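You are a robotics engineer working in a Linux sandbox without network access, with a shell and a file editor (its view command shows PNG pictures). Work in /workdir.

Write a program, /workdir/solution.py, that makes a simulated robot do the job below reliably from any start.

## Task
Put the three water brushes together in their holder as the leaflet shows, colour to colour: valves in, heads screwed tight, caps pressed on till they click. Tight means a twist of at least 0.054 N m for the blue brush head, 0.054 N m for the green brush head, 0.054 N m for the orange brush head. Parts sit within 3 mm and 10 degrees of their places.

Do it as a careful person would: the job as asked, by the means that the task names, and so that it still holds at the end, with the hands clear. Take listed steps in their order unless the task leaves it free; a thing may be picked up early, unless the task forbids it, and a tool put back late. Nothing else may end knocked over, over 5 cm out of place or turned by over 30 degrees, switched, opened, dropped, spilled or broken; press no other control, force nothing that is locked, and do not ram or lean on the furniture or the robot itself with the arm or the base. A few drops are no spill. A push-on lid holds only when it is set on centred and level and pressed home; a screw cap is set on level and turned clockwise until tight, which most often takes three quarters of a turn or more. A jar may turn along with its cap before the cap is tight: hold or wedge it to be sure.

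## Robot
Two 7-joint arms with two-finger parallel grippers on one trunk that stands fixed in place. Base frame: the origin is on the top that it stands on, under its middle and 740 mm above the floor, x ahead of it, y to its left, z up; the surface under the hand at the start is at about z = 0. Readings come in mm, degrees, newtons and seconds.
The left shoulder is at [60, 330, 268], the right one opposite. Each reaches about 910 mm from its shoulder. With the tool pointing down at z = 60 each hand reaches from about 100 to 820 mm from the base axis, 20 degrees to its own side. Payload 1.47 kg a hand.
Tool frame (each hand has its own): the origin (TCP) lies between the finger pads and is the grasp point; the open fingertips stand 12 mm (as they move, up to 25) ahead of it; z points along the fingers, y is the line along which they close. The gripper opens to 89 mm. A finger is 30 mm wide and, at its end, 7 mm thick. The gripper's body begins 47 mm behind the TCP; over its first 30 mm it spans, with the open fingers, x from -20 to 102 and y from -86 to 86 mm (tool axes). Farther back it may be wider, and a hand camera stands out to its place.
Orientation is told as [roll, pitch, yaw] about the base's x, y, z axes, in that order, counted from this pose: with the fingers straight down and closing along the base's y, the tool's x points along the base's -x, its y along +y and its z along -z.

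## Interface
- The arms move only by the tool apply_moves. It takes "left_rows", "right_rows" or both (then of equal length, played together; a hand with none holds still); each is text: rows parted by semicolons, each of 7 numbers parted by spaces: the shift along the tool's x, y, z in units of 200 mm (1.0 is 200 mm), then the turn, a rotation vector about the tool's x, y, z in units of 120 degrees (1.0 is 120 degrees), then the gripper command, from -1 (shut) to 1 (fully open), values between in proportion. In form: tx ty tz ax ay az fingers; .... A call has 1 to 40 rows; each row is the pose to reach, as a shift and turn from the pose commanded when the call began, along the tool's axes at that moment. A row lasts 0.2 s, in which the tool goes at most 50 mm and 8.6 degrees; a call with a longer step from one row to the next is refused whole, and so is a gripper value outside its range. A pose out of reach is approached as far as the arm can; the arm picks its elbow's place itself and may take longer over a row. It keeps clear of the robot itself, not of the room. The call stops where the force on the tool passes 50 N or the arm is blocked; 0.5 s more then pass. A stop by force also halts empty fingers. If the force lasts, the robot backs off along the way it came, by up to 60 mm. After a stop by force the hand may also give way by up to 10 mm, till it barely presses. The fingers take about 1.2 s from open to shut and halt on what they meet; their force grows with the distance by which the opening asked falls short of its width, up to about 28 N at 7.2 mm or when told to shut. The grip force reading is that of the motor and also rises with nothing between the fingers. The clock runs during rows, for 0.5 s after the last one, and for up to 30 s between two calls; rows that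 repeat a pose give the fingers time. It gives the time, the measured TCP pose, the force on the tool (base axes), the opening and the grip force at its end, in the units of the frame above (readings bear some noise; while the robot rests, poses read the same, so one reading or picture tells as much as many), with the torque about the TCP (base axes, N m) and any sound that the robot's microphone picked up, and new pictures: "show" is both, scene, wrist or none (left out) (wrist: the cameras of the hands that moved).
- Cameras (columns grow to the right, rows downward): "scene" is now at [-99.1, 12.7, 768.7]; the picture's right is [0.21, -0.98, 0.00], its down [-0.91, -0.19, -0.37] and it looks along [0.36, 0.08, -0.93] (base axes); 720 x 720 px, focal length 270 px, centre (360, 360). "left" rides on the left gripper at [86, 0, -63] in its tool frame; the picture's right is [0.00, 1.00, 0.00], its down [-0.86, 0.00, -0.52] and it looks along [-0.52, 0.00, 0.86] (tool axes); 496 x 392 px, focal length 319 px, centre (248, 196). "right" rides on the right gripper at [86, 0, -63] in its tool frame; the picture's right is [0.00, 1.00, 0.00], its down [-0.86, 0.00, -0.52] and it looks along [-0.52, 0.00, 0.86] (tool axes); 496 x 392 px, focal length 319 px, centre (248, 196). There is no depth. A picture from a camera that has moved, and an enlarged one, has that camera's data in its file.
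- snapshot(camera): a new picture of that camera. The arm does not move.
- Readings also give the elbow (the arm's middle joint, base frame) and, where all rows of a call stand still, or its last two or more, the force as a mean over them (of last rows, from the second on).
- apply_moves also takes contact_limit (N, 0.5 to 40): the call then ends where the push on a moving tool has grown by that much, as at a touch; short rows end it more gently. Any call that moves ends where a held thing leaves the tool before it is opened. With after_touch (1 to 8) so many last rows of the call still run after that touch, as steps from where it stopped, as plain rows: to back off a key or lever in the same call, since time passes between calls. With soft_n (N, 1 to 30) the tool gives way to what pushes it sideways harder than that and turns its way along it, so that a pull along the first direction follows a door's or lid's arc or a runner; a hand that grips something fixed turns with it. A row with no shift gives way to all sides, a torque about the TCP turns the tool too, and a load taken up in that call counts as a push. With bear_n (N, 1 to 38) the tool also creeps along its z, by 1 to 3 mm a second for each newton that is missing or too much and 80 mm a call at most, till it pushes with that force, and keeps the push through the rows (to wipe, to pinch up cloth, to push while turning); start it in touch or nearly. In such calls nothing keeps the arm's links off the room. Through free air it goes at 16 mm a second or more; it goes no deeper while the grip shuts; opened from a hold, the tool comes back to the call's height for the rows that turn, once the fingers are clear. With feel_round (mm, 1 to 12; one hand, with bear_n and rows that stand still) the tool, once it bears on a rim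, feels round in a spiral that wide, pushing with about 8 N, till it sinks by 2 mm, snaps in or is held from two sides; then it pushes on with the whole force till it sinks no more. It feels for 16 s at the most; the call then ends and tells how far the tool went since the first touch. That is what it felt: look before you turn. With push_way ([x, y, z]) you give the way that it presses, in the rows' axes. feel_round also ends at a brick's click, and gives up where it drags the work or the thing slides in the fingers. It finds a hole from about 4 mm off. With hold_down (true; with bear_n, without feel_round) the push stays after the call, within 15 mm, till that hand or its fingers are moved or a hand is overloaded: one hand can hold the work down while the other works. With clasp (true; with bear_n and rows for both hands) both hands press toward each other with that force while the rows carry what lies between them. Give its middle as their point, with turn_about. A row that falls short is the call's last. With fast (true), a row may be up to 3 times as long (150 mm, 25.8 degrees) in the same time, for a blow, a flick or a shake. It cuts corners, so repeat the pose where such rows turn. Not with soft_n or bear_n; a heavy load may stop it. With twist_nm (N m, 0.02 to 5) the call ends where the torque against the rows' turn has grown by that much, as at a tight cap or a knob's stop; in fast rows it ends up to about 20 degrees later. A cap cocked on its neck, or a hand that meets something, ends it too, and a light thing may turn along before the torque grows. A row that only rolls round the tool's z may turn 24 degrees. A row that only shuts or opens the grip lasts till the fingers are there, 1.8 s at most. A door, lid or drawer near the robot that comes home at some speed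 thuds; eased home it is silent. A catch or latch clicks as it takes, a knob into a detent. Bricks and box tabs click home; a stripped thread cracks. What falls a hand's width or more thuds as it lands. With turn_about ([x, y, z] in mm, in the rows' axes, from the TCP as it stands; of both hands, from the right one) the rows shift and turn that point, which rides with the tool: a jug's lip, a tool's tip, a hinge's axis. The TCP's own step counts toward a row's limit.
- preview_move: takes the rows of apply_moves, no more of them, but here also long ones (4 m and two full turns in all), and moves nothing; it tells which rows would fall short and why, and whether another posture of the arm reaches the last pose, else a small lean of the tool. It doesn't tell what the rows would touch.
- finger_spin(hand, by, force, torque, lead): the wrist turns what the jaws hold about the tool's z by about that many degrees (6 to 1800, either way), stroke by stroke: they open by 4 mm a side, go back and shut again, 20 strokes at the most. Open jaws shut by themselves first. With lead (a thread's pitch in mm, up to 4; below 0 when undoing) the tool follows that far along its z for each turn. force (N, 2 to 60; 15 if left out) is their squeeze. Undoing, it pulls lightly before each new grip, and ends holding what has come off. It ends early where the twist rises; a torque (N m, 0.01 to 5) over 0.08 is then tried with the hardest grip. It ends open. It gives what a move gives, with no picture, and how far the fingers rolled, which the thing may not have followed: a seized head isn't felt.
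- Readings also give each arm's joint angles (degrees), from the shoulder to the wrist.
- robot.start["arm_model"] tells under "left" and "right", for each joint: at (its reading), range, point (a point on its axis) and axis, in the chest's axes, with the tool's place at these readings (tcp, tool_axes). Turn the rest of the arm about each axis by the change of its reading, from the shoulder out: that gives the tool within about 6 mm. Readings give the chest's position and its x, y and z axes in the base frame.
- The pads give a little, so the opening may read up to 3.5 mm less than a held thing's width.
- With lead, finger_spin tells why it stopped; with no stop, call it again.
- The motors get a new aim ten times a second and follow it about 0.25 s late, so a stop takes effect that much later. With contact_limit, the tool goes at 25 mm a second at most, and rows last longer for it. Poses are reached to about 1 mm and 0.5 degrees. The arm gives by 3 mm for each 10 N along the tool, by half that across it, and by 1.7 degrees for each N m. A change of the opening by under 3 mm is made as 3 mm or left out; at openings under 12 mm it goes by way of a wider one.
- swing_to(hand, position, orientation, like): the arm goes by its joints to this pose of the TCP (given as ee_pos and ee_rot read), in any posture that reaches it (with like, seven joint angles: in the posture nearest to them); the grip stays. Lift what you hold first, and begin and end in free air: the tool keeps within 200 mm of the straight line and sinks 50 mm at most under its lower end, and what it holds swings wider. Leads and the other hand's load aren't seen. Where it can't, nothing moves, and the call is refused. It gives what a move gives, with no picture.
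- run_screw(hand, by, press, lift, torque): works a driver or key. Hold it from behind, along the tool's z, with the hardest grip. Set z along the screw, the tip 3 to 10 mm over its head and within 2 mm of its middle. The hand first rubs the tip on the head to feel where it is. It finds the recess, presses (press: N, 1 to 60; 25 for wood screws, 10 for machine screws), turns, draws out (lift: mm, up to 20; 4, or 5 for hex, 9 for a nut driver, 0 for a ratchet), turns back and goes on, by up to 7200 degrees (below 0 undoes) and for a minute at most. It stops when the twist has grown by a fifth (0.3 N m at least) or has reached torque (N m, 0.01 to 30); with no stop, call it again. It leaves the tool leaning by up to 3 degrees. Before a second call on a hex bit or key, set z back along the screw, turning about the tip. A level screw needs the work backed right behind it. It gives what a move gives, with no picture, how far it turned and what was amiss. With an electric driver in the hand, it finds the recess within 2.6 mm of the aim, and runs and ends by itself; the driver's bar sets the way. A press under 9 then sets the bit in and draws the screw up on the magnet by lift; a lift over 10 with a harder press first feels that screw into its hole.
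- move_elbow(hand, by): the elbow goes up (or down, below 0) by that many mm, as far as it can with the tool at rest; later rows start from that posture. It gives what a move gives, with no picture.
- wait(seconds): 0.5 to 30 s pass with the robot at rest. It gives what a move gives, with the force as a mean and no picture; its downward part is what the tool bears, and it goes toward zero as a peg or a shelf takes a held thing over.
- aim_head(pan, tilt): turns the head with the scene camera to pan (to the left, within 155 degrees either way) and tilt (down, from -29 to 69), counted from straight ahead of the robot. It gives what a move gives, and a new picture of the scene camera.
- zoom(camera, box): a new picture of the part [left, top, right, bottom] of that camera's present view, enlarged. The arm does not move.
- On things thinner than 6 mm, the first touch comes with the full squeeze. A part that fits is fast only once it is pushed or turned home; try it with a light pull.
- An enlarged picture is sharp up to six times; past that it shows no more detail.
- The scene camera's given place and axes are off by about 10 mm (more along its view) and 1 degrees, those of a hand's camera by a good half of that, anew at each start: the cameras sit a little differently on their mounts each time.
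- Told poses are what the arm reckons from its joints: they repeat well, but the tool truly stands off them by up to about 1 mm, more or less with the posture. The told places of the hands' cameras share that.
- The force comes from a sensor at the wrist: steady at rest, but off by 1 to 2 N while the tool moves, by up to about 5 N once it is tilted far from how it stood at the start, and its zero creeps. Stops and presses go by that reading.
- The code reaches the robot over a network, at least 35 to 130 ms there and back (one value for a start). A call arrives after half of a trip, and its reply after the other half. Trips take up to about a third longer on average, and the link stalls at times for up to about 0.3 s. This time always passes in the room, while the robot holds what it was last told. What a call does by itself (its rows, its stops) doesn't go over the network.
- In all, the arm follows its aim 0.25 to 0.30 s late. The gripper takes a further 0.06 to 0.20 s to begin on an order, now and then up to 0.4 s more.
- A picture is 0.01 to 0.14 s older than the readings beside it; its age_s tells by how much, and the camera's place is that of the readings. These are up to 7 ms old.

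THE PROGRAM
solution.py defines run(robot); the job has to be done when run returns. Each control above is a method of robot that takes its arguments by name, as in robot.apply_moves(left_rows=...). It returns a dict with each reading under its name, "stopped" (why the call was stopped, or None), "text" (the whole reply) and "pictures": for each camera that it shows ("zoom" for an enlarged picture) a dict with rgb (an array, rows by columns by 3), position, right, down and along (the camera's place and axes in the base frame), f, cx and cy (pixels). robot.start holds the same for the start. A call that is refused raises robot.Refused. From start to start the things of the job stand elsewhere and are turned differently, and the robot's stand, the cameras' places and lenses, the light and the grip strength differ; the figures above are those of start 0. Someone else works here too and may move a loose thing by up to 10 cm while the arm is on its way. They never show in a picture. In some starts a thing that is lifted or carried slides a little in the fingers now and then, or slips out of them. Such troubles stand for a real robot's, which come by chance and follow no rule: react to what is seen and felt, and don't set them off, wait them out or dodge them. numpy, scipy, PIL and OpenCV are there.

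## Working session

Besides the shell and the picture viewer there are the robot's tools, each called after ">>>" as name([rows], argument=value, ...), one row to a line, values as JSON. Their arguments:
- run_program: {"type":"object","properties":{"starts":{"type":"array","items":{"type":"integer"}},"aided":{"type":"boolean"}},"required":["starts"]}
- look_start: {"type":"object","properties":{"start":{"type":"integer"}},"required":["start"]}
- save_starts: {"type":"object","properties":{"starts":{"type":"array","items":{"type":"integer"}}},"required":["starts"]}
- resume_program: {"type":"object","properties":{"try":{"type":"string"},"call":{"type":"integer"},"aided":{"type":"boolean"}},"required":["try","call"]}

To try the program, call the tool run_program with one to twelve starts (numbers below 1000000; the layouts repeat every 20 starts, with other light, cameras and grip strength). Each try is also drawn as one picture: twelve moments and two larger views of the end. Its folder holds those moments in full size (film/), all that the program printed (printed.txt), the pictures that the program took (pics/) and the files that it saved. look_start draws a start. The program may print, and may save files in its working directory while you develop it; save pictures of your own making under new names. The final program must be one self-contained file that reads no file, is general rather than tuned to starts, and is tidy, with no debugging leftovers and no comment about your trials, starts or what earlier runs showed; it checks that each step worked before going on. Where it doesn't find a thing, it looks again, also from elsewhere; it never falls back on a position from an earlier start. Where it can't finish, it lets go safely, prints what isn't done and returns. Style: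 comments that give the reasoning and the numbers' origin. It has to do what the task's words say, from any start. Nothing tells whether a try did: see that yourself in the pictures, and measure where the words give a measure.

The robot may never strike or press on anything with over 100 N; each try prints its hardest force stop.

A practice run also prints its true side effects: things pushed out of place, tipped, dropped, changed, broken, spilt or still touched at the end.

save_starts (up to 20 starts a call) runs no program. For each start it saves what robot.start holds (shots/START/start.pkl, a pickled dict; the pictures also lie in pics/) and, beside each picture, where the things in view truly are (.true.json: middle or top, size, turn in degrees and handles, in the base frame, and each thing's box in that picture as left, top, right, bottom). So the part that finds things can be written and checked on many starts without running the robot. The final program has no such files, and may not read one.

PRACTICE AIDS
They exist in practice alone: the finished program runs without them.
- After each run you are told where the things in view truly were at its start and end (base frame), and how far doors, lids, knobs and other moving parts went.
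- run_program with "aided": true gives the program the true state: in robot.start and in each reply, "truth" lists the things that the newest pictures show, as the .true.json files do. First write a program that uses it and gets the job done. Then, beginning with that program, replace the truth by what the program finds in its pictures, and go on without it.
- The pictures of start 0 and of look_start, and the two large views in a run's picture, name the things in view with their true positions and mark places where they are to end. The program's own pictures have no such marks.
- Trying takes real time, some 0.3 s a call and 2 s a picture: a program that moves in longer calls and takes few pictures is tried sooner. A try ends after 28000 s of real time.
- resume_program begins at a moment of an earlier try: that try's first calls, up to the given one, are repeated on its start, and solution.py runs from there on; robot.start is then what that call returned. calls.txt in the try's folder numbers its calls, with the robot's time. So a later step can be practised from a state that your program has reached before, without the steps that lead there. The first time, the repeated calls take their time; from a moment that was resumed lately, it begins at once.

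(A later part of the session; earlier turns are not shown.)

```bash
cd /workdir; cat src/k_job.py
```

```text
# ---------------------------------------------------------------------------------------------------
# The job
# ---------------------------------------------------------------------------------------------------

KINDS = ("barrel", "valve", "head", "cap")  # the leaflet's steps
FINE = (4, 2.5, 1.5, 1, 0.7)  # reaches of a fit in close pictures
THREAD_RISE = 4.4  # a head stands this much higher before its three turns
STROKE = 120  # in a longer roll of the hand the robot swings its elbow far out
TIGHT = 0.12  # N m: twice what is asked, since the wrist reads to 0.01 only; a head bears 0.3
# For each kind: how far above its seat a part is surely in, the step in which the mouth is searched for,
# and the push in N. A barrel needs a firm one to slide down the chamfer of its socket, which cannot give way.
ENTRY = {"barrel": (20, 1.0, 12), "valve": (5, 0.9, 4.5), "head": (THREAD_RISE + 4, 0.7, 4.5), "cap": (6, 1.2, 4.5)}
# The middle and two rings of a hexagonal grid, each taken crosswise.
SEARCH = np.array([radius * heading(first + angle)[:2] for radius, first in ((1, 0), (1.73, 30), (2, 0))
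                   for angle in (0, 180, 60, 240, 120, 300)])


class Job:
    def __init__(self, robot):
        self.world, readings = World(), dict(robot.start)
        self.hands = [Hand(robot, name, readings, self.world) for name in ("left", "right")]
        self.hands[0].other, self.hands[1].other = self.hands[::-1]
        self.world.pedestals = [hand.arm.shoulder for hand in self.hands]
        for hand in self.hands:  # the walls are no nearer than where the arms are
            self.world.walls = np.maximum(self.world.walls, (hand.body()[:, :2] + hand.body()[:, 3:]).max(0) + 15)
        self.world.parts = [Part(kind, colour) for kind in KINDS for colour in COLOURS]
        self.scout = Scout(self.world, self.hands)
        self.finished = []

    # Taking and putting down

    def look_before_touching(self, hand, part, posture, opening):
        """Bring a hand near a part and give the part's pose as that hand sees it, which is what its fingers need."""
        hand.clear_the_way()
        for wide in (FULL_OPENING, 60, opening):  # fingers less far apart hide more of the part
            view = hand.withdrawn(posture, wide, -hand.arm.tool_at(posture)[:3, 2])
            if hand.room(view[None], wide)[0] > 8:
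                break
        hand.go_to(view, wide)
        pictures = hand.look_both_ways(carry(part.pose, part.shape.bounds(9)))
        starts = [part.pose]
        if -1 in part.shape.stands:  # the ends of a cap or a valve may have been mistaken; here they are seen best
            starts.append(part.pose @ shift(z=part.shape.length) @ turn(x=180))
        hidden = functools.partial(self.world.hidden, without=self.world.brush(part.colour))  # it may be stuck on it
        fits = [fit_part(part, start, pictures, hidden, (2, 0.8, 3), FINE, slack=0.1) for start in starts]
        place, support = likeliest(part, fits)
        note(f"look {part}", support=[f[1] for f in fits], moved=(inverse(part.pose) @ place)[:3, 3], turned=rotation_vector(inverse(part.pose) @ place))
        if support < SEEN:
            part.pose, part.seated = None, False
            raise Setback(f"the {part} is not where it was")
        ends = [(0, 0, 0), (0, 0, part.shape.length)]
        if np.linalg.norm(carry(place, ends) - carry(part.pose, ends), axis=1).max() > 6:
            part.pose = bedded(part.shape, place, self.world)
            raise Setback(f"the {part} lies otherwise than was planned for")
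        hand.grip(opening)
        hand.glide(posture)
        return place

    def pick(self, part, grasp):
        hand, shape = grasp.hand, part.shape
        place = self.look_before_touching(hand, part, grasp.posture, grasp.opening)
        tool = place @ grasp.tool
        hand.way_out = shift(*STAND_OFF * grasp.way) @ tool
        hand.line(shift(*(shape.radius + 20) * grasp.way) @ tool, step=15, rest=1)
        if not hand.line(shift(*6 * grasp.way) @ tool, step=3, contact_limit=5):
            hand.line(tool, step=1.5, rest=1, contact_limit=5)
        if np.linalg.norm(hand.tool[:3, 3] - tool[:3, 3]) > 2.5:
            hand.back_out()
            self.scout.inspect(part, doubt=6)
            raise Setback(f"the fingers met something on their way to the {part}")
        hand.grip(0)
        if not -3.5 < hand.opening - 2 * shape.radius < 2.5:
            hand.grip(grasp.opening)
            hand.back_out()
            self.scout.inspect(part, doubt=6)
            raise Setback(f"the fingers did not shut on the {part} as they should")
        # The pads have brought the part's axis into the plane between them.
        origin, axis = (inverse(hand.tool) @ place)[:3, [3, 2]].T * (1, 0, 1)
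        hand.held, hand.in_hand, part.pose = part, frame(origin, axis, (1e-3, 0, -1)), None
        hand.back_out()

    def look_in_hand(self, hand, pictures):
        """Find how the held part sits now: it may have slid or turned in the plane between the pads.

        The hand's own camera lies in that plane, so it takes a second picture, from the side, to tell.
        """
        part, shape = hand.held, hand.held.shape
        tool = pictures[0].told @ inverse(CAMERA_MOUNT)
        start, pivot = tool @ hand.in_hand, np.clip(inverse(hand.in_hand)[2, 3] - 15, *shape.grip)
        outline = outline_of(shape.pieces)
        spread = (3, 0.5, 3, 1, 8, 0.5) if len(pictures) > 1 else (0.02, 0.5, 1, 1, 0.05, 0.5)
        place, support = fit(outline, start, pictures, spread, FINE[1:], self.world.hidden, pivot, 0.02)
        if support < 0.6 and len(pictures) > 1:
            starts = [varied(start, (across, 0, along, 0, lean, 0), pivot)
                      for across, along in ((0, 0), (-5, 0), (5, 0), (0, -6), (0, 6)) for lean in (0, -15, 15)]
            fits = [fit(outline, one, pictures, spread, (6,) + FINE, self.world.hidden, pivot, 0.02) for one in starts]
            place, support = max([(place, support + 0.03)] + fits, key=lambda found: found[1])
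        change = inverse(start) @ place
        note(f"in hand {part}", n=len(pictures), support=support, moved=change[:3, 3], turned=rotation_vector(change))
        if support < 0.35:
            raise Setback(f"the {part} is not seen well in the fingers")
        hand.in_hand = inverse(tool) @ place

    def release(self, hand, place):
        part, hand.held = hand.held, None
        part.pose = place
        hand.grip(2 * part.shape.radius + 10)

    def put_aside(self, hand):
        """Put the held part down on free table."""
        part = hand.held
        place, tool, posture = plan_putting_aside(hand, part, self.hands)
        note(f"aside {part}", at=place[:3, 3], axis=place[:3, 2])
        hand.go_to(posture)
        hand.way_out = shift(z=STAND_OFF) @ tool
        hand.line(shift(z=14) @ tool, step=15)
        hand.line(shift(z=-3) @ tool, step=1.2, contact_limit=4)
        self.release(hand, place)
        hand.back_out()
        self.scout.inspect(part, doubt=8)

    def nudge(self, plan):
        """Roll or push a part away from what it lies against."""
        hand, part = plan.hand, plan.part
        note(f"nudge {part}", stroke=plan.stroke, rolls=plan.rolls)
        place = self.look_before_touching(hand, part, plan.posture, 0)
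        tool = shift(*carry(place, [part.shape.length / 2 * UP])[0] - part.middle) @ plan.tool
        hand.way_out = shift(z=STAND_OFF) @ tool
        hand.line(shift(z=10 if plan.rolls else 26) @ tool, step=15)
        hand.line(shift(z=-5 * plan.rolls) @ tool, step=1.2, contact_limit=4)
        if abs(hand.tool[2, 3] - tool[2, 3]) < 3.5:
            if plan.rolls:
                hand.line(shift(z=-1.5) @ hand.aim)  # the arm gives 3 mm for 10 N, so this bears with 5 N
            hand.line(shift(*plan.stroke) @ hand.aim, step=2, contact_limit=8)
            part.pose, hand.way_out = plan.after, shift(z=STAND_OFF) @ hand.tool
        hand.back_out()
        self.scout.inspect(part, doubt=10)

    def free_up(self, part):
        """Move a part that cannot be gripped in a way fit for setting it in, or what hems it in, by one step.

        Gives whether the part itself now lies on free table.
        """
        for one in [part] + neighbours(part, self.world):
            grasp = plan_grasp(one, self.hands)
            if grasp is not None:
                self.pick(one, grasp)
                self.put_aside(grasp.hand)
                return one is part
        self.nudge(plan_nudge(part, self.hands))
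        return False

    def awkward_parts(self):
        """Go through the job in thought, to find the parts that will be out of reach when their turn comes."""
        awkward = []
        with contextlib.ExitStack() as thought:
            for part in self.world.parts:
                if part.pose is not None and plan_grasp(part, self.hands, self.world.seat(part)) is None:
                    awkward.append(part)
                thought.enter_context(imagined(part, self.world.seat(part)))
        return awkward

    # Setting in

    def look_at_stack(self, part, base, pictures, play):
        """The pose of the socket's floor under a part's brush, which may be play mm off; None if it is hidden.

        The brush's seated parts are fitted as one body; before there are any, the holder's patches.
        """
        beneath = self.world.brush(part.colour)
        pieces = [(name, corners + one.shape.seat * UP) for one in beneath for name, corners in one.shape.pieces]
        patches = inverse(self.world.seat(Part("barrel", part.colour))) @ self.world.holder
        pieces = pieces or [(name, carry(patches, corners)) for name, corners in PATCHES]
        lean = play / 2 if beneath else 0.1  # the socket lets a barrel lean and turn a little
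        place, support = fit(outline_of(pieces), base, pictures, (play, play, play, lean, lean, 6 * lean),
                             (6,) * (play > 2) + FINE, functools.partial(self.world.hidden, without=beneath),
                             part.shape.mouth[2], 0.08)
        note(f"stack {part}", by=pictures[0].hand.name, support=support, moved=(carry(place, [part.shape.mouth]) - carry(base, [part.shape.mouth]))[0], turned=rotation_vector(inverse(base) @ place))
        return place if support > 0.35 else None

    def line_up(self, hand, base, target, watched):
        """Measure the held part and its seat in the same pictures, so that the cameras' errors cancel."""
        part = hand.held
        around = np.vstack([carry(base, target), carry(hand.tool @ hand.in_hand, part.shape.bounds(9, 0, 40))])
        pictures = [hand.picture(around)]
        seen = self.look_at_stack(part, base, pictures, 0.3)
        base = base if seen is None else seen
        if watched:
            side = hand.other.picture(around)
            seen = self.look_at_stack(part, base, [side], 3)
            if seen is not None:
                # The two arms' ideas of a place differ by about 2 mm; the seat tells by how much.
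                side.told = shift(*(base - seen)[:3] @ (*part.shape.mouth, 1)) @ side.told
                pictures.append(side)
        self.look_in_hand(hand, pictures)
        return base

    @staticmethod
    def feel_for_mouth(hand, tool_at):
        """Lower the held part gently at spots round its aim, till it goes in; gives whether it has.

        Rubbing would drag the brush along, so it is lifted between the spots, but only just: a head that
        has got over the valve is kept on it, which then guides it to the neck.
        """
        (sure, step, push), height = ENTRY[hand.held.kind], hand.held.shape.sinks + 1
        for offset in np.vstack([(0, 0), step * SEARCH]):
            hand.reach(tool_at(height + 2, offset), step=4)
            hand.line(tool_at(-0.5, offset), step=1.3, contact_limit=push)
            height = hand.tool[2, 3] - tool_at(0)[2, 3]
            note(f"peck {hand.held}", offset=offset, height=height, heard=hand.heard)
            if height < sure:
                return True
        return False

    def set_in(self, hand):
        """Bring the held part over its seat, line it up by sight, lower it till it is in, and let go."""
        part, world, shape = hand.held, self.world, hand.held.shape
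        spin, posture, _ = plan_setting(hand, part, inverse(hand.in_hand), world.seat(part), leeway=3)
        if posture is None:
            raise Setback(f"the {part} cannot be set in as it is held")
        hand.go_to(posture)
        base = world.seat(part) @ shift(z=-shape.seat)
        target = box_corners((28, 30, 0) if part.kind == "barrel" else (14, 14, 16)) + shape.mouth
        target[:, 2] -= 12 * (part.kind != "barrel")
        seen = self.look_at_stack(part, base, hand.look_both_ways(carry(base, target)), 2)
        base = base if seen is None else seen  # the holder is bolted down, so its place stays good to 2 mm

        def tool_at(height, offset=(0, 0)):
            seat = pose(world.holder[:3, :3], carry(base, [shape.mouth])[0] - shape.sinks * UP)
            return seat @ spin @ shift(*offset, height) @ inverse(hand.in_hand)

        hand.way_out = hand.aim
        hand.line(tool_at(shape.sinks + 20), step=10, contact_limit=5)
        sights = [carry(hand.tool @ hand.in_hand, shape.skin(0, 9 if part.kind == "valve" else 40)),
                  carry(base, (target - target.mean(0)) * 0.6 + target.mean(0))]
        watched = self.scout.post_observer(hand, sights, world.brush(part.colour))
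        base, hand.heard = self.line_up(hand, base, target, watched), ""
        for _ in range(3):
            hand.way_out = tool_at(shape.sinks + 35)
            hand.reach(tool_at(shape.sinks + 8), step=10)
            base = self.line_up(hand, base, target, watched)
            if self.feel_for_mouth(hand, tool_at):
                break
        else:
            raise Setback(f"the {part} does not go in")
        with contextlib.suppress(Setback):
            hand.other.park()  # before this hand backs out towards it
        hand.way_out, part.seated = hand.tool @ shift(z=-STAND_OFF), True
        self.release(hand, world.seat(part) @ shift(z=THREAD_RISE * (part.kind == "head")))
        part.clicked = "snap" in hand.heard
        hand.back_out()

    def find_on_brush(self, part, seat, pictures):
        """The pose of a part that should be on its seat. If it is not, it counts as loose again."""
        shape = part.shape
        beneath = self.world.brush(part.colour) if part.kind != "valve" else [part]  # the neck hides a valve's stem
        hidden = functools.partial(self.world.hidden, without=beneath)
        fits = [fit_part(part, seat @ shift(z=z), pictures, hidden, (1, 3, 1.5), FINE, slack=0.1)
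                for z in np.arange(0, shape.sinks + 3, 5)]
        # A long part's sides fit at any height, so a higher place has to fit clearly better.
        place, support = max(fits, key=lambda found: found[1] - 0.1 * (abs(found[0][2, 3] - part.pose[2, 3]) > 3))
        height = place[2, 3] - seat[2, 3]
        note(f"seated {part}", height=height, support=support, off=(inverse(seat) @ place)[:2, 3], tilt=tilt_of(place))
        if support < 0.35 or height > ENTRY[part.kind][0] + 2:
            part.pose, part.seated = place if support > SEEN else None, False
            raise Setback(f"the {part} has not stayed in its place")
        return place

    def height_over_seat(self, part):
        """Measure from the side how high a part sits, against the holder's patches in the same picture."""
        world, seat = self.world, self.world.seat(part)
        top = carry(seat, part.shape.skin(part.shape.sinks if part.kind in ("barrel", "valve") else 0, np.inf))
        patches = carry(world.holder, np.vstack([corners for _, corners in PATCHES]))
        around = np.vstack([carry(seat, part.shape.bounds(15, part.shape.length - 18)), patches])
        ways = [(distance * direction(azimuth, rise), rise / 20)
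                for azimuth in range(0, 360, 20) for rise in (20, 35) for distance in (280, 360)]
        picture = self.scout.close_picture(around, ways, [top, patches], world.brush(part.colour))
        holder, _ = fit(outline_of(PATCHES), world.holder, [picture], (2, 2, 2, 0.2, 0.2, 0.5), FINE, world.hidden)
        seat = holder @ inverse(world.holder) @ seat
        return self.find_on_brush(part, seat, [picture])[2, 3] - seat[2, 3]

    # Making fast

    def from_above(self, part, tip_height, opening, roll=0):
        """Bring a hand over a seated part, fingers down: the hand, and its pose with the tips at that height on it.

        From that pose the hand is free to roll by so many degrees.
        """
        options, load = [], gripper_balls(opening)
        for hand, yaw in itertools.product(self.hands, range(0, 360, 30)):
            tool = frame(carry(part.pose, [(tip_height + fingertip(opening)) * UP])[0], -UP, heading(yaw))
            tools = np.array([shift(z=STAND_OFF) @ tool] + [tool @ turn(z=angle) for angle in range(0, roll + 1, 20)])
            room = self.world.clearance(carry_balls(tools, load[load[:, 3] > 6]), part).min()
            posture, cost = hand.postures(tools, load)
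            if posture is not None and room > 0:
                options.append((cost + crowding(room, 25) + 0.1 * np.abs(posture - hand.q).sum(), hand, posture, tool))
        if not options:
            raise Setback("no hand can get above the holder")
        _, hand, posture, tool = min(options, key=lambda option: option[0])
        hand.go_to(posture, opening)
        pictures = hand.look_both_ways(carry(part.pose, part.shape.bounds(9)))
        place = self.find_on_brush(part, self.world.seat(part), pictures)
        tool = shift(*(place - part.pose)[:3] @ (0, 0, tip_height, 1)) @ tool
        hand.way_out = shift(z=STAND_OFF) @ tool
        return hand, tool

    def screw_tight(self, head):
        """Turn the head stroke by stroke, till the wrist has felt it tight in two strokes running.

        Clockwise is a positive roll. The thread sinks half a mm in a stroke; the hand presses on by as much again.
        """
        loose, stops = 2 * head.shape.radius + 14, 0
        hand, tool = self.from_above(head, 4, loose, STROKE)
        if hand.line(tool, step=6, rest=1, contact_limit=6):
            raise Setback(f"the fingers met something on their way to the {head}")
        for _ in range(16):  # its three turns take nine strokes
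            hand.line(tool, rest=1)
            hand.grip(0)
            try:
                if abs(hand.opening - 2 * head.shape.radius) > 3.5:
                    raise Setback(f"the {head} is not between the fingers")
                tight = hand.line(tool @ shift(z=1) @ turn(z=STROKE), degrees=3 if stops else 8, twist_nm=TIGHT)
                note("stroke", tight=tight, turned=rotation_vector(inverse(tool) @ hand.tool)[2], tz=hand.read("torque")[2], fz=hand.read("contact_force")[2])
            finally:
                hand.grip(loose)
            stops = stops + 1 if tight else 0
            if stops == 2:
                head.pose = self.world.seat(head)
                hand.back_out()
                return
        raise Setback(f"the {head} does not get tight")

    def press(self, part, force):
        """Push on a part with the shut fingertips, a step at a time, till it clicks or bears this force."""
        hand, tool = self.from_above(part, part.shape.length, 0)
        hand.line(shift(z=7) @ tool, step=15, rest=2)
        idle, hand.heard = hand.read("contact_force")[2], ""
        if not hand.line(shift(z=-5) @ tool, step=1, contact_limit=4):
            raise Setback(f"the {part} is not felt in its place")
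        for _ in range(25):  # a step adds 2 to 6 N
            if "snap" in hand.heard or hand.read("contact_force")[2] - idle > force:
                break
            drift = (hand.tool - tool)[:2, 3]  # the arm gives way sideways too
            hand.line(shift(*-0.7 * drift, -1.8) @ hand.aim, rest=2)
        note("press", push=hand.read("contact_force")[2] - idle, heard=hand.heard, steps=_)
        part.clicked |= "snap" in hand.heard
        hand.back_out()

    # The whole

    def recover(self):
        """After a setback: get the fingers out, and put down what they still hold."""
        for hand in self.hands:
            hand.back_out()
            if hand.held is not None:
                self.put_aside(hand)

    def persist(self, part, step, tries):
        """Repeat a step, which tells when it has reached its end; gives whether it has."""
        setbacks = 0
        for hand in self.hands:
            hand.dead_ends = hand.dead_ends[:0]  # things stand otherwise by now
        for _ in range(tries + 8):  # a part that is hemmed in takes several steps to free
            try:
                self.recover()
                if step(part):
                    return True
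            except Setback as setback:
                print(f"Setback: {setback}")
                part.failures += 1
                setbacks += 1
                if setbacks == tries:
                    break
        return False

    def make_room(self, part):
        if part.pose is None:
            self.scout.survey([part])
        return self.free_up(part)

    def mount(self, part):
        if not part.seated:
            if part.pose is None:
                self.scout.survey([part])
            grasp = plan_grasp(part, self.hands, self.world.seat(part))
            if grasp is None:
                self.free_up(part)
                return False
            self.pick(part, grasp)
            self.set_in(grasp.hand)
        if part.kind == "head":
            self.screw_tight(part)
        if part.kind == "cap" and not part.clicked:
            self.press(part, 39)  # push fits take up to 35 N, and the robot stops by itself at 50 N
        height = self.height_over_seat(part)
        if height > 2.5:
            if part.kind != "head":
                self.press(part, 12)
            raise Setback(f"the {part} stood {height:.0f} mm too high")
        if part.kind == "cap" and not part.clicked:
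            raise Setback(f"the {part} has not clicked")
        return True

    def assemble(self):
        parts = self.world.parts
        self.persist(parts[0], lambda _: self.scout.survey(parts) or True, 2)
        if self.world.holder is None:
            return
        # While no brush stands in the holder there is more room to move such parts.
        for part in self.awkward_parts():
            self.persist(part, self.make_room, 3)
        for level, kind in enumerate(KINDS):
            # A part that fails gets a second turn after the others of its kind.
            for part in 2 * [one for one in parts if one.kind == kind]:
                is_next = sum(one.colour == part.colour for one in self.finished) == level
                if is_next and self.persist(part, self.mount, 5):
                    self.finished.append(part)
                    print(f"Done: {part}")

    def leave(self):
        """Let go of what is still held, and take both hands clear."""
        for _ in range(2):
            with contextlib.suppress(Setback):
                self.recover()
        for hand in self.hands:
            with contextlib.suppress(Setback):
                if hand.held is not None:  # no free place could be reached, so it is set down where it is
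                    hand.way_out = hand.aim
                    hand.line(shift(z=-hand.tool[2, 3]) @ hand.aim, step=10, contact_limit=4)
                    self.release(hand, None)
        for hand in 2 * self.hands:
            with contextlib.suppress(Setback):
                hand.clear_the_way()


def run(robot):
    job = Job(robot)
    try:
        job.assemble()
    finally:
        job.leave()
    missing = [str(part) for part in job.world.parts if part not in job.finished]
    print("Not done: " + ", ".join(missing) if missing else "All three brushes are put together.")
```

```bash
cd /workdir; cat src/h_hand.py
```

```text
# ---------------------------------------------------------------------------------------------------
# Moving and looking with one hand
# ---------------------------------------------------------------------------------------------------

ELBOW_GAP = 30.0  # the robot picks the elbow's place itself, and knows nothing of the walls
LOOK_ASIDE = 25.0  # two pictures from this far to either side give the depth to a few tenths of a mm


class Hand:
    """One arm with its gripper and camera. Both hands share the dict of the latest readings."""

    def __init__(self, robot, name, readings, world):
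        self.robot, self.name, self.readings, self.world = robot, name, readings, world
        self.arm = Arm(robot.start, name)
        self.other = None
        self.aim, self.order = self.tool, FULL_OPENING  # the pose and the opening that were asked for last
        self.held, self.in_hand = None, None  # the part in the fingers, and its pose in the tool frame
        self.way_out = None  # the pose to go back to while the fingers are down between things
        self.dead_ends = np.zeros((0, 7))  # postures to which no way was found
        self.heard = ""  # the sounds during this hand's moves, since it was last cleared
        self.camera_error = np.eye(4)  # the camera's true pose in its told frame
        self.camera_offsets = collections.deque(maxlen=8)
        self.table_tint = np.zeros(2, np.float32)
        # An idle hand waits high in front of its own shoulder, where the other arm does not need to come.
        home = frame(self.arm.shoulder * (1, 1.03, 0) + (250, 0, 480), -UP, (1, 0, 0))
        postures, reached = self.arm.solve(home, self.arm.seeds(home))
        self.home = postures[np.where(reached, self.arm.strain(postures), np.inf).argmin()]

    def read(self, key):
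        return np.array(self.readings[f"{self.name}_{key}"], float)

    @property
    def tool(self):
        return pose(Rotation.from_euler("xyz", self.read("ee_rot"), degrees=True).as_matrix() @ TOOL_DOWN,
                    self.read("ee_pos"))

    @property
    def q(self):
        return np.radians(self.read("joint angles"))

    @property
    def opening(self):
        return float(self.read("grip_width"))

    def call(self, method, towards=None, **arguments):
        """One order to the robot; a refusal, or a stop that was not asked for, is a setback."""
        try:
            reply = getattr(self.robot, method)(**arguments)
        except self.robot.Refused as refusal:
            raise Refusal(f"the robot refused {method}: {refusal}") from None
        self.readings.update(reply)
        self.heard += str(reply.get("heard", ""))
        if towards is not None:
            self.follow_aim(towards, reply.get("stopped"))
        if self.held is not None and self.opening < 2 * self.held.shape.radius - 4.5:  # the pads give 3.5 mm
            part, self.held = self.held, None
            raise Setback(f"the {part} has slipped out of the fingers")
        if reply.get("stopped") and "asked" not in reply["stopped"]:
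            raise Setback(reply["stopped"])
        return reply

    def follow_aim(self, goal, stopped):
        """Rows count from the pose last commanded. The tool scatters round it by 0.3 mm, so it is kept track of."""
        way, tool = inverse(self.aim) @ goal, self.tool
        if stopped and "row's line" in stopped:
            share = (inverse(self.aim) @ tool)[:3, 3] @ way[:3, 3] / (way[:3, 3] @ way[:3, 3] + 1e-9)
            goal = self.aim @ shift(*share * way[:3, 3]) @ turn(*share * rotation_vector(way))
        elif stopped:
            goal = tool
        miss = inverse(goal) @ tool
        self.aim = goal if np.linalg.norm(np.r_[miss[:3, 3], rotation_vector(miss)]) < 2.5 else tool

    # Checking postures

    def load(self, opening=None):
        """The gripper and what it holds, as balls in the tool frame."""
        balls = gripper_balls(self.opening if opening is None else opening)
        if self.held is not None:
            balls = np.vstack([balls, carry_balls(self.in_hand, self.held.shape.balls)])
        return balls

    def body(self, q=None):
        tool, upper, lower = self.arm.balls((self.q if q is None else q)[None])
        return np.vstack([upper[0], lower[0], carry_balls(tool[0], thinned(self.load()))])

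    def screens(self, own=False):
        """What of this arm hides things from the other camera, or from its own: (boxes, balls)."""
        tool, balls = self.tool, gripper_balls(self.opening)
        balls = balls[(balls[:, 3] > 6) & (balls[:, 3] < (20 if own else np.inf))]
        _, upper, lower = self.arm.balls(self.q[None])
        return ([(tool @ place, half) for place, half in finger_boxes(self.opening)],
                np.vstack([carry_balls(tool, balls), upper[0], lower[0]]))

    def link_room(self, q, load, other):
        """How far the links stay from the room, and the whole arm from itself and from the other arm."""
        tool, upper, lower = self.arm.balls(q)
        gripper = carry_balls(tool, thinned(load))
        room = self.world.clearance(lower)
        # The upper arm stands on the table and can meet nothing low; only the walls count for it.
        for balls, gap in ((upper, 0), (upper[:, 8:], ELBOW_GAP), (lower[:, :4], ELBOW_GAP)):
            room = np.minimum(room, (self.world.walls - balls[..., :2] - balls[..., 3:]).min((1, 2)) - gap)
        moving = np.concatenate([upper[:, 4:], lower, gripper], 1)
        room = np.minimum(room, gap_between(moving, other) - self.world.arm_gap)
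        # These are about the least gaps within the arm at which the robot still finds a way for a swing.
        own = np.minimum(gap_between(gripper, upper), gap_between(lower[:, -6:], upper) - 15)
        own = np.minimum(own, gap_between(gripper[:, gripper[0, :, 3] < 40], lower[:, :10]) + 5)
        return np.minimum(room, own / 3)

    def room(self, q, opening=None):
        """The clearance of the whole arm, with what it holds. The links, drawn amply, need a third as much."""
        load = self.load(opening)
        return np.minimum(3 * self.link_room(q, load, self.other.body()),
                          self.world.clearance(carry_balls(self.arm.forward(q)[0], load), self.held))

    def postures(self, poses, load, other=None, least_room=0.0):
        """The easiest posture from which straight moves lead through all these poses, and its cost.

        The other arm is taken to be parked, unless its balls are given.
        """
        start, reached = self.arm.solve(poses[0], self.arm.seeds(poses[0]))
        start = q = start[reached & (np.abs(start[:, None] - self.dead_ends).max(-1) > 0.5).all(1)]
        cost, other = np.zeros(len(q)), self.other.body(self.other.home) if other is None else other
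        for goal in poses:
            if np.isinf(cost).all():
                return None, np.inf
            after, reached = self.arm.solve(goal, q, rounds=8)
            room = self.link_room(after, load, other)
            strain = self.arm.strain(after) + np.maximum(0, 1 - room / 30) * 2
            # Joints that race during a short move betray a singular posture.
            strain += np.maximum(0, np.abs(after - q).max(1) - 0.45) * 6
            cost, q = np.maximum(cost, np.where(reached & (room > least_room), strain, np.inf)), after
        return (None, np.inf) if np.isinf(cost).all() else (start[cost.argmin()], cost.min())

    # Moving

    def line(self, goal, step=40.0, degrees=8.0, rest=0, **limit):
        """Go straight to a pose and rest there for some rows; gives whether a limit stopped the move."""
        way = inverse(self.aim) @ goal
        move, spin = way[:3, 3], rotation_vector(way)
        count = int(np.clip(np.ceil(max(np.linalg.norm(move) / step, np.linalg.norm(spin) / degrees)), 1, 40 - rest))
        shares = np.minimum(np.arange(1, count + rest + 1) / count, 1)
        self.check_links([self.aim @ shift(*move * t) @ turn(*spin * t) for t in np.linspace(0, 1, 6)[1:]])
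        rows = ";".join(" ".join(f"{v:.5f}" for v in (*move * t / 200, *spin * t / 120,
                                                       2 * self.order / FULL_OPENING - 1)) for t in shares)
        return bool(self.call("apply_moves", goal, **{f"{self.name}_rows": rows}, **limit)["stopped"])

    def check_links(self, poses):
        """Foresee the links on the way through these poses: the robot, like solve, turns its joints least."""
        path = [self.q[None]]
        for goal in poses:
            path.append(self.arm.solve(goal, path[-1], rounds=4)[0])
        room = self.link_room(np.vstack(path), self.load(), self.other.body())
        if room.min() < min(room[0] - 3, -12):  # the gaps that are kept have 12 mm to spare
            raise Setback("the arm would come too near to something")

    def reach(self, goal, **options):
        """Go straight to a pose, and make sure of being there."""
        for _ in range(2):
            self.line(goal, rest=1, **options)
            if np.linalg.norm(self.tool[:3, 3] - goal[:3, 3]) < 2:
                return
        raise Setback("the arm falls short of its aim")

    def grip(self, opening):
        self.order = float(np.clip(opening, 0, FULL_OPENING))
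        self.call("apply_moves", **{f"{self.name}_rows": f"0 0 0 0 0 0 {2 * self.order / FULL_OPENING - 1:.4f}"})

    def route(self, goal):
        """Postures that lead to the goal by straight lines in joint space, with as much room as can be had.

        Trees of such lines grow from both ends till they meet: towards raised postures, then at random.
        """
        ends, chance = np.array([self.q, goal]), np.random.default_rng(0)
        end_room, tools = self.room(ends), self.arm.forward(ends)[0]
        raised = np.vstack([self.arm.solve(shift(z=z) @ tools, ends)[0] for z in (70, 160, 260)])
        scatter = raised[chance.integers(6, size=240)] + chance.normal(0, 1, (240, 7)) * chance.uniform(0.3, 1, (240, 1))
        targets = np.vstack([raised[2:4].mean(0), raised, self.home, raised[2:4].mean(0) + chance.normal(0, 0.45, (30, 7)), scatter])
        targets = np.clip(targets, *(self.arm.ease + np.radians((9, -9))).T)

        def stretch(a, b):
            """How far it is clear from a towards b."""
            path = np.linspace(a, b, 3 + int(np.abs(a - b).max() / 0.07))
            # Where an end has less room than is wanted, the room has to grow as the arm leaves it.
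            excused = (end_room - 2 + 2 * wanted * np.abs(path[:, None] - ends).max(-1)).min(1)
            return path[np.cumprod(self.room(path[1:]) >= np.minimum(wanted, excused[1:])).sum()]

        def grow(tree, target):
            branch = min(tree, key=lambda one: np.linalg.norm(one[-1] - target))
            tree.append(branch + [stretch(branch[-1], target)])
            return tree[-1][-1]

        def shortened(way):
            farthest = next(k for k in range(len(way) - 1, 0, -1) if k == 1 or np.allclose(stretch(way[0], way[k]), way[k]))
            return [way[farthest]] + (shortened(way[farthest:]) if farthest < len(way) - 1 else [])

        # swing_to ends some degrees off the posture asked, which takes up to 12 mm.
        for wanted, tries in ((25, 40), (12, len(targets))) if end_room[1] > 0 else ():
            trees = [[[ends[0]]], [[goal]]]
            for k, target in enumerate([goal, *targets[:tries]]):
                tip = grow(trees[k % 2], target)
                if np.allclose(grow(trees[1 - k % 2], tip), tip):
                    return shortened(trees[0][-1] + trees[1][-1][-2::-1])
        raise DeadEnd("there is no clear way for the arm")

    def withdrawn(self, q, opening=None, way=UP):
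        """The posture on this way from q from which the arm can swing: 30 mm clear, or as clear as may be."""
        tools = np.array([shift(*far * way) for far in range(0, 150, 20)]) @ self.arm.tool_at(q)
        postures, reached = self.arm.solve(tools, np.tile(q, (len(tools), 1)), rounds=12)
        room = self.room(postures, opening)
        open_way = np.cumprod(reached & np.isfinite(self.arm.strain(postures)) & (room > min(room[0], 8) - 2)) > 0
        return postures[np.where(open_way, np.minimum(room, 30), -np.inf).argmax()] if open_way.any() else q

    def back_out(self):
        goal, self.way_out = self.way_out, None
        if goal is not None:
            self.line(goal, step=12)

    def swing(self, goal, retries=2):
        """Swing straight in joint space; gives whether the arm has come out in this posture.

        The robot takes another way where the tool would stray 200 mm from its line or sag by 50 mm, and it
        tips a held thing evenly from the first slant to the last. So the way is halved till the pieces stay
        within half of those limits and 1.5 degrees of that slant. It is also halved if the robot refuses.
        """
        path, change = np.linspace(self.q, goal, 9), (np.abs(goal - self.q) * (1, 1, 1, 1, 1, 1, 0.4)).max()
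        tools = self.arm.forward(path)[0]
        tcp, up = tools[:, :3, 3], tools[:, 2, :3]
        strays = np.linalg.norm(tcp - np.linspace(tcp[0], tcp[-1], 9), axis=1).max()
        slants = np.degrees(np.linalg.norm(up - unit(np.linspace(up[0], up[-1], 9)), axis=1).max())
        if (change > 1.1 or strays > 100 or tcp[[0, -1], 2].min() - tcp[:, 2].min() > 25
                or (self.held is not None and slants > 1.5)):
            return self.swing(path[4], retries) and self.swing(goal, retries)
        if change > 0.01:
            angles = Rotation.from_matrix(tools[-1, :3, :3] @ TOOL_DOWN).as_euler("xyz", degrees=True)
            try:
                self.call("swing_to", towards=tools[-1], hand=self.name, position=tcp[-1].tolist(),
                          orientation=angles.tolist(), like=np.degrees(goal).tolist())
            except Refusal:
                if not retries:
                    raise
                return self.swing(path[4], retries - 1) and self.swing(goal, retries - 1)
        return np.abs(goal - self.q).max() < 0.4

    def travel(self, goal, opening=None):
        """Rise, set the opening of an empty hand in free air, swing over a posture, and sink to it."""
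        self.back_out()
        self.glide(self.withdrawn(self.q, max(self.opening, opening or 0)))
        if opening is not None and abs(opening - self.order) > 0.5:
            self.grip(opening)
        above = self.withdrawn(goal)
        for _ in range(4):  # an arm that comes out of a swing otherwise than planned needs a new route
            if all(self.swing(via) for via in self.route(above)) or self.distance_from(above) < 55:
                break
        else:
            raise Setback("the arm does not take the posture that was planned")
        self.glide(goal)

    def glide(self, q):
        tool = self.arm.tool_at(q)
        if np.linalg.norm(tool[:3, 3] - self.tool[:3, 3]) > 8:
            self.line(tool, step=25)

    def distance_from(self, q):
        """Postures are compared by their shape, as with the upper arm upright quite different angles give the same."""
        return np.linalg.norm(self.body(q) - self.body(), axis=1).max()

    def park(self):
        if self.distance_from(self.home) > 30:
            self.travel(self.home)

    def clear_the_way(self):
        """Park the other arm. If this one hems it in, this one leaves first; at worst they pass more closely."""
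        for gap, hands in itertools.product((ARM_GAP, 33, 15), ([self.other], [self, self.other])):
            self.world.arm_gap = gap
            try:
                with contextlib.suppress(Setback):
                    for hand in hands:
                        hand.park()
                    return
            finally:
                self.world.arm_gap = ARM_GAP
        raise Setback("the arms are in each other's way")

    def go_to(self, goal, opening=None):
        self.clear_the_way()
        try:
            self.travel(goal, opening)
        except DeadEnd:
            self.dead_ends = np.vstack([self.dead_ends, goal])
            raise

    # Looking

    def viewpoint(self, eye, target, other=None):
        """A posture that puts the camera at eye and aims it at target, with open fingers, and its cost."""
        load, best = gripper_balls(FULL_OPENING), (None, np.inf)
        for azimuth in range(0, 360, 30):
            tool = frame(eye, np.subtract(target, eye), heading(azimuth + 1)) @ inverse(CAMERA_MOUNT)
            if self.world.clearance(carry_balls(tool, load)) > 15:
                q, cost = self.postures([tool], load, other, least_room=9)
                if q is not None:
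                    cost += 0.15 * np.abs(q - self.q).sum() + 2 * (1 + tool[2, 2])
                    best = min(best, (q, cost), key=lambda option: option[1])
        return best

    def look_both_ways(self, around):
        """Enlarged pictures from either side of where the hand is, as far as there is room; it ends there again."""
        middle, pictures = self.aim, []
        for side in (1, -1):
            tools = middle @ np.array([shift(y=side * LOOK_ASIDE * share) for share in (0, 1 / 3, 2 / 3, 1)])
            postures, reached = self.arm.solve(tools, np.tile(self.q, (4, 1)), rounds=6)
            free = np.cumprod((reached & (self.room(postures) > 4))[1:]).sum()
            self.line(tools[free], step=25, rest=1)
            pictures.append(self.picture(around))
        self.line(middle, step=25)
        return pictures

    def camera_place(self, told):
        """A picture's told place, moved to agree with the told poses of the tool, in which the hand is steered.

        The two stand 1 to 2 mm apart. The picture's own is the less noisy, so only the mean offset is taken off.
        """
        reckoned = self.tool @ CAMERA_MOUNT
        self.camera_offsets.append(np.r_[(reckoned - told)[:3, 3], rotation_vector(reckoned @ inverse(told))])
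        offset = np.mean(self.camera_offsets, 0)
        return pose((turn(*offset[3:]) @ told)[:3, :3], told[:3, 3] + offset[:3])

    def picture(self, around=None):
        """A picture; given some points, an enlarged one that shows them all."""
        if around is None:
            return Picture(self.call("snapshot", camera=self.name)["pictures"][self.name], self)
        whole = self.robot.start["pictures"][self.name]
        size = np.array(whole["rgb"].shape[1::-1])
        seen = carry(inverse(self.tool @ CAMERA_MOUNT @ self.camera_error), around)
        pixels = seen[:, :2] / np.maximum(seen[:, 2:], 1) * whole["f"] + size / 2
        half = size / 2 * np.clip((np.ptp(pixels, axis=0) / size).max(), 1 / 6, 1)  # sharp up to six times
        middle = np.clip((pixels.min(0) + pixels.max(0)) / 2, half, size - half)
        box = np.round([*(middle - half), *(middle + half)]).tolist()
        return Picture(self.call("zoom", camera=self.name, box=box)["pictures"]["zoom"], self)
```

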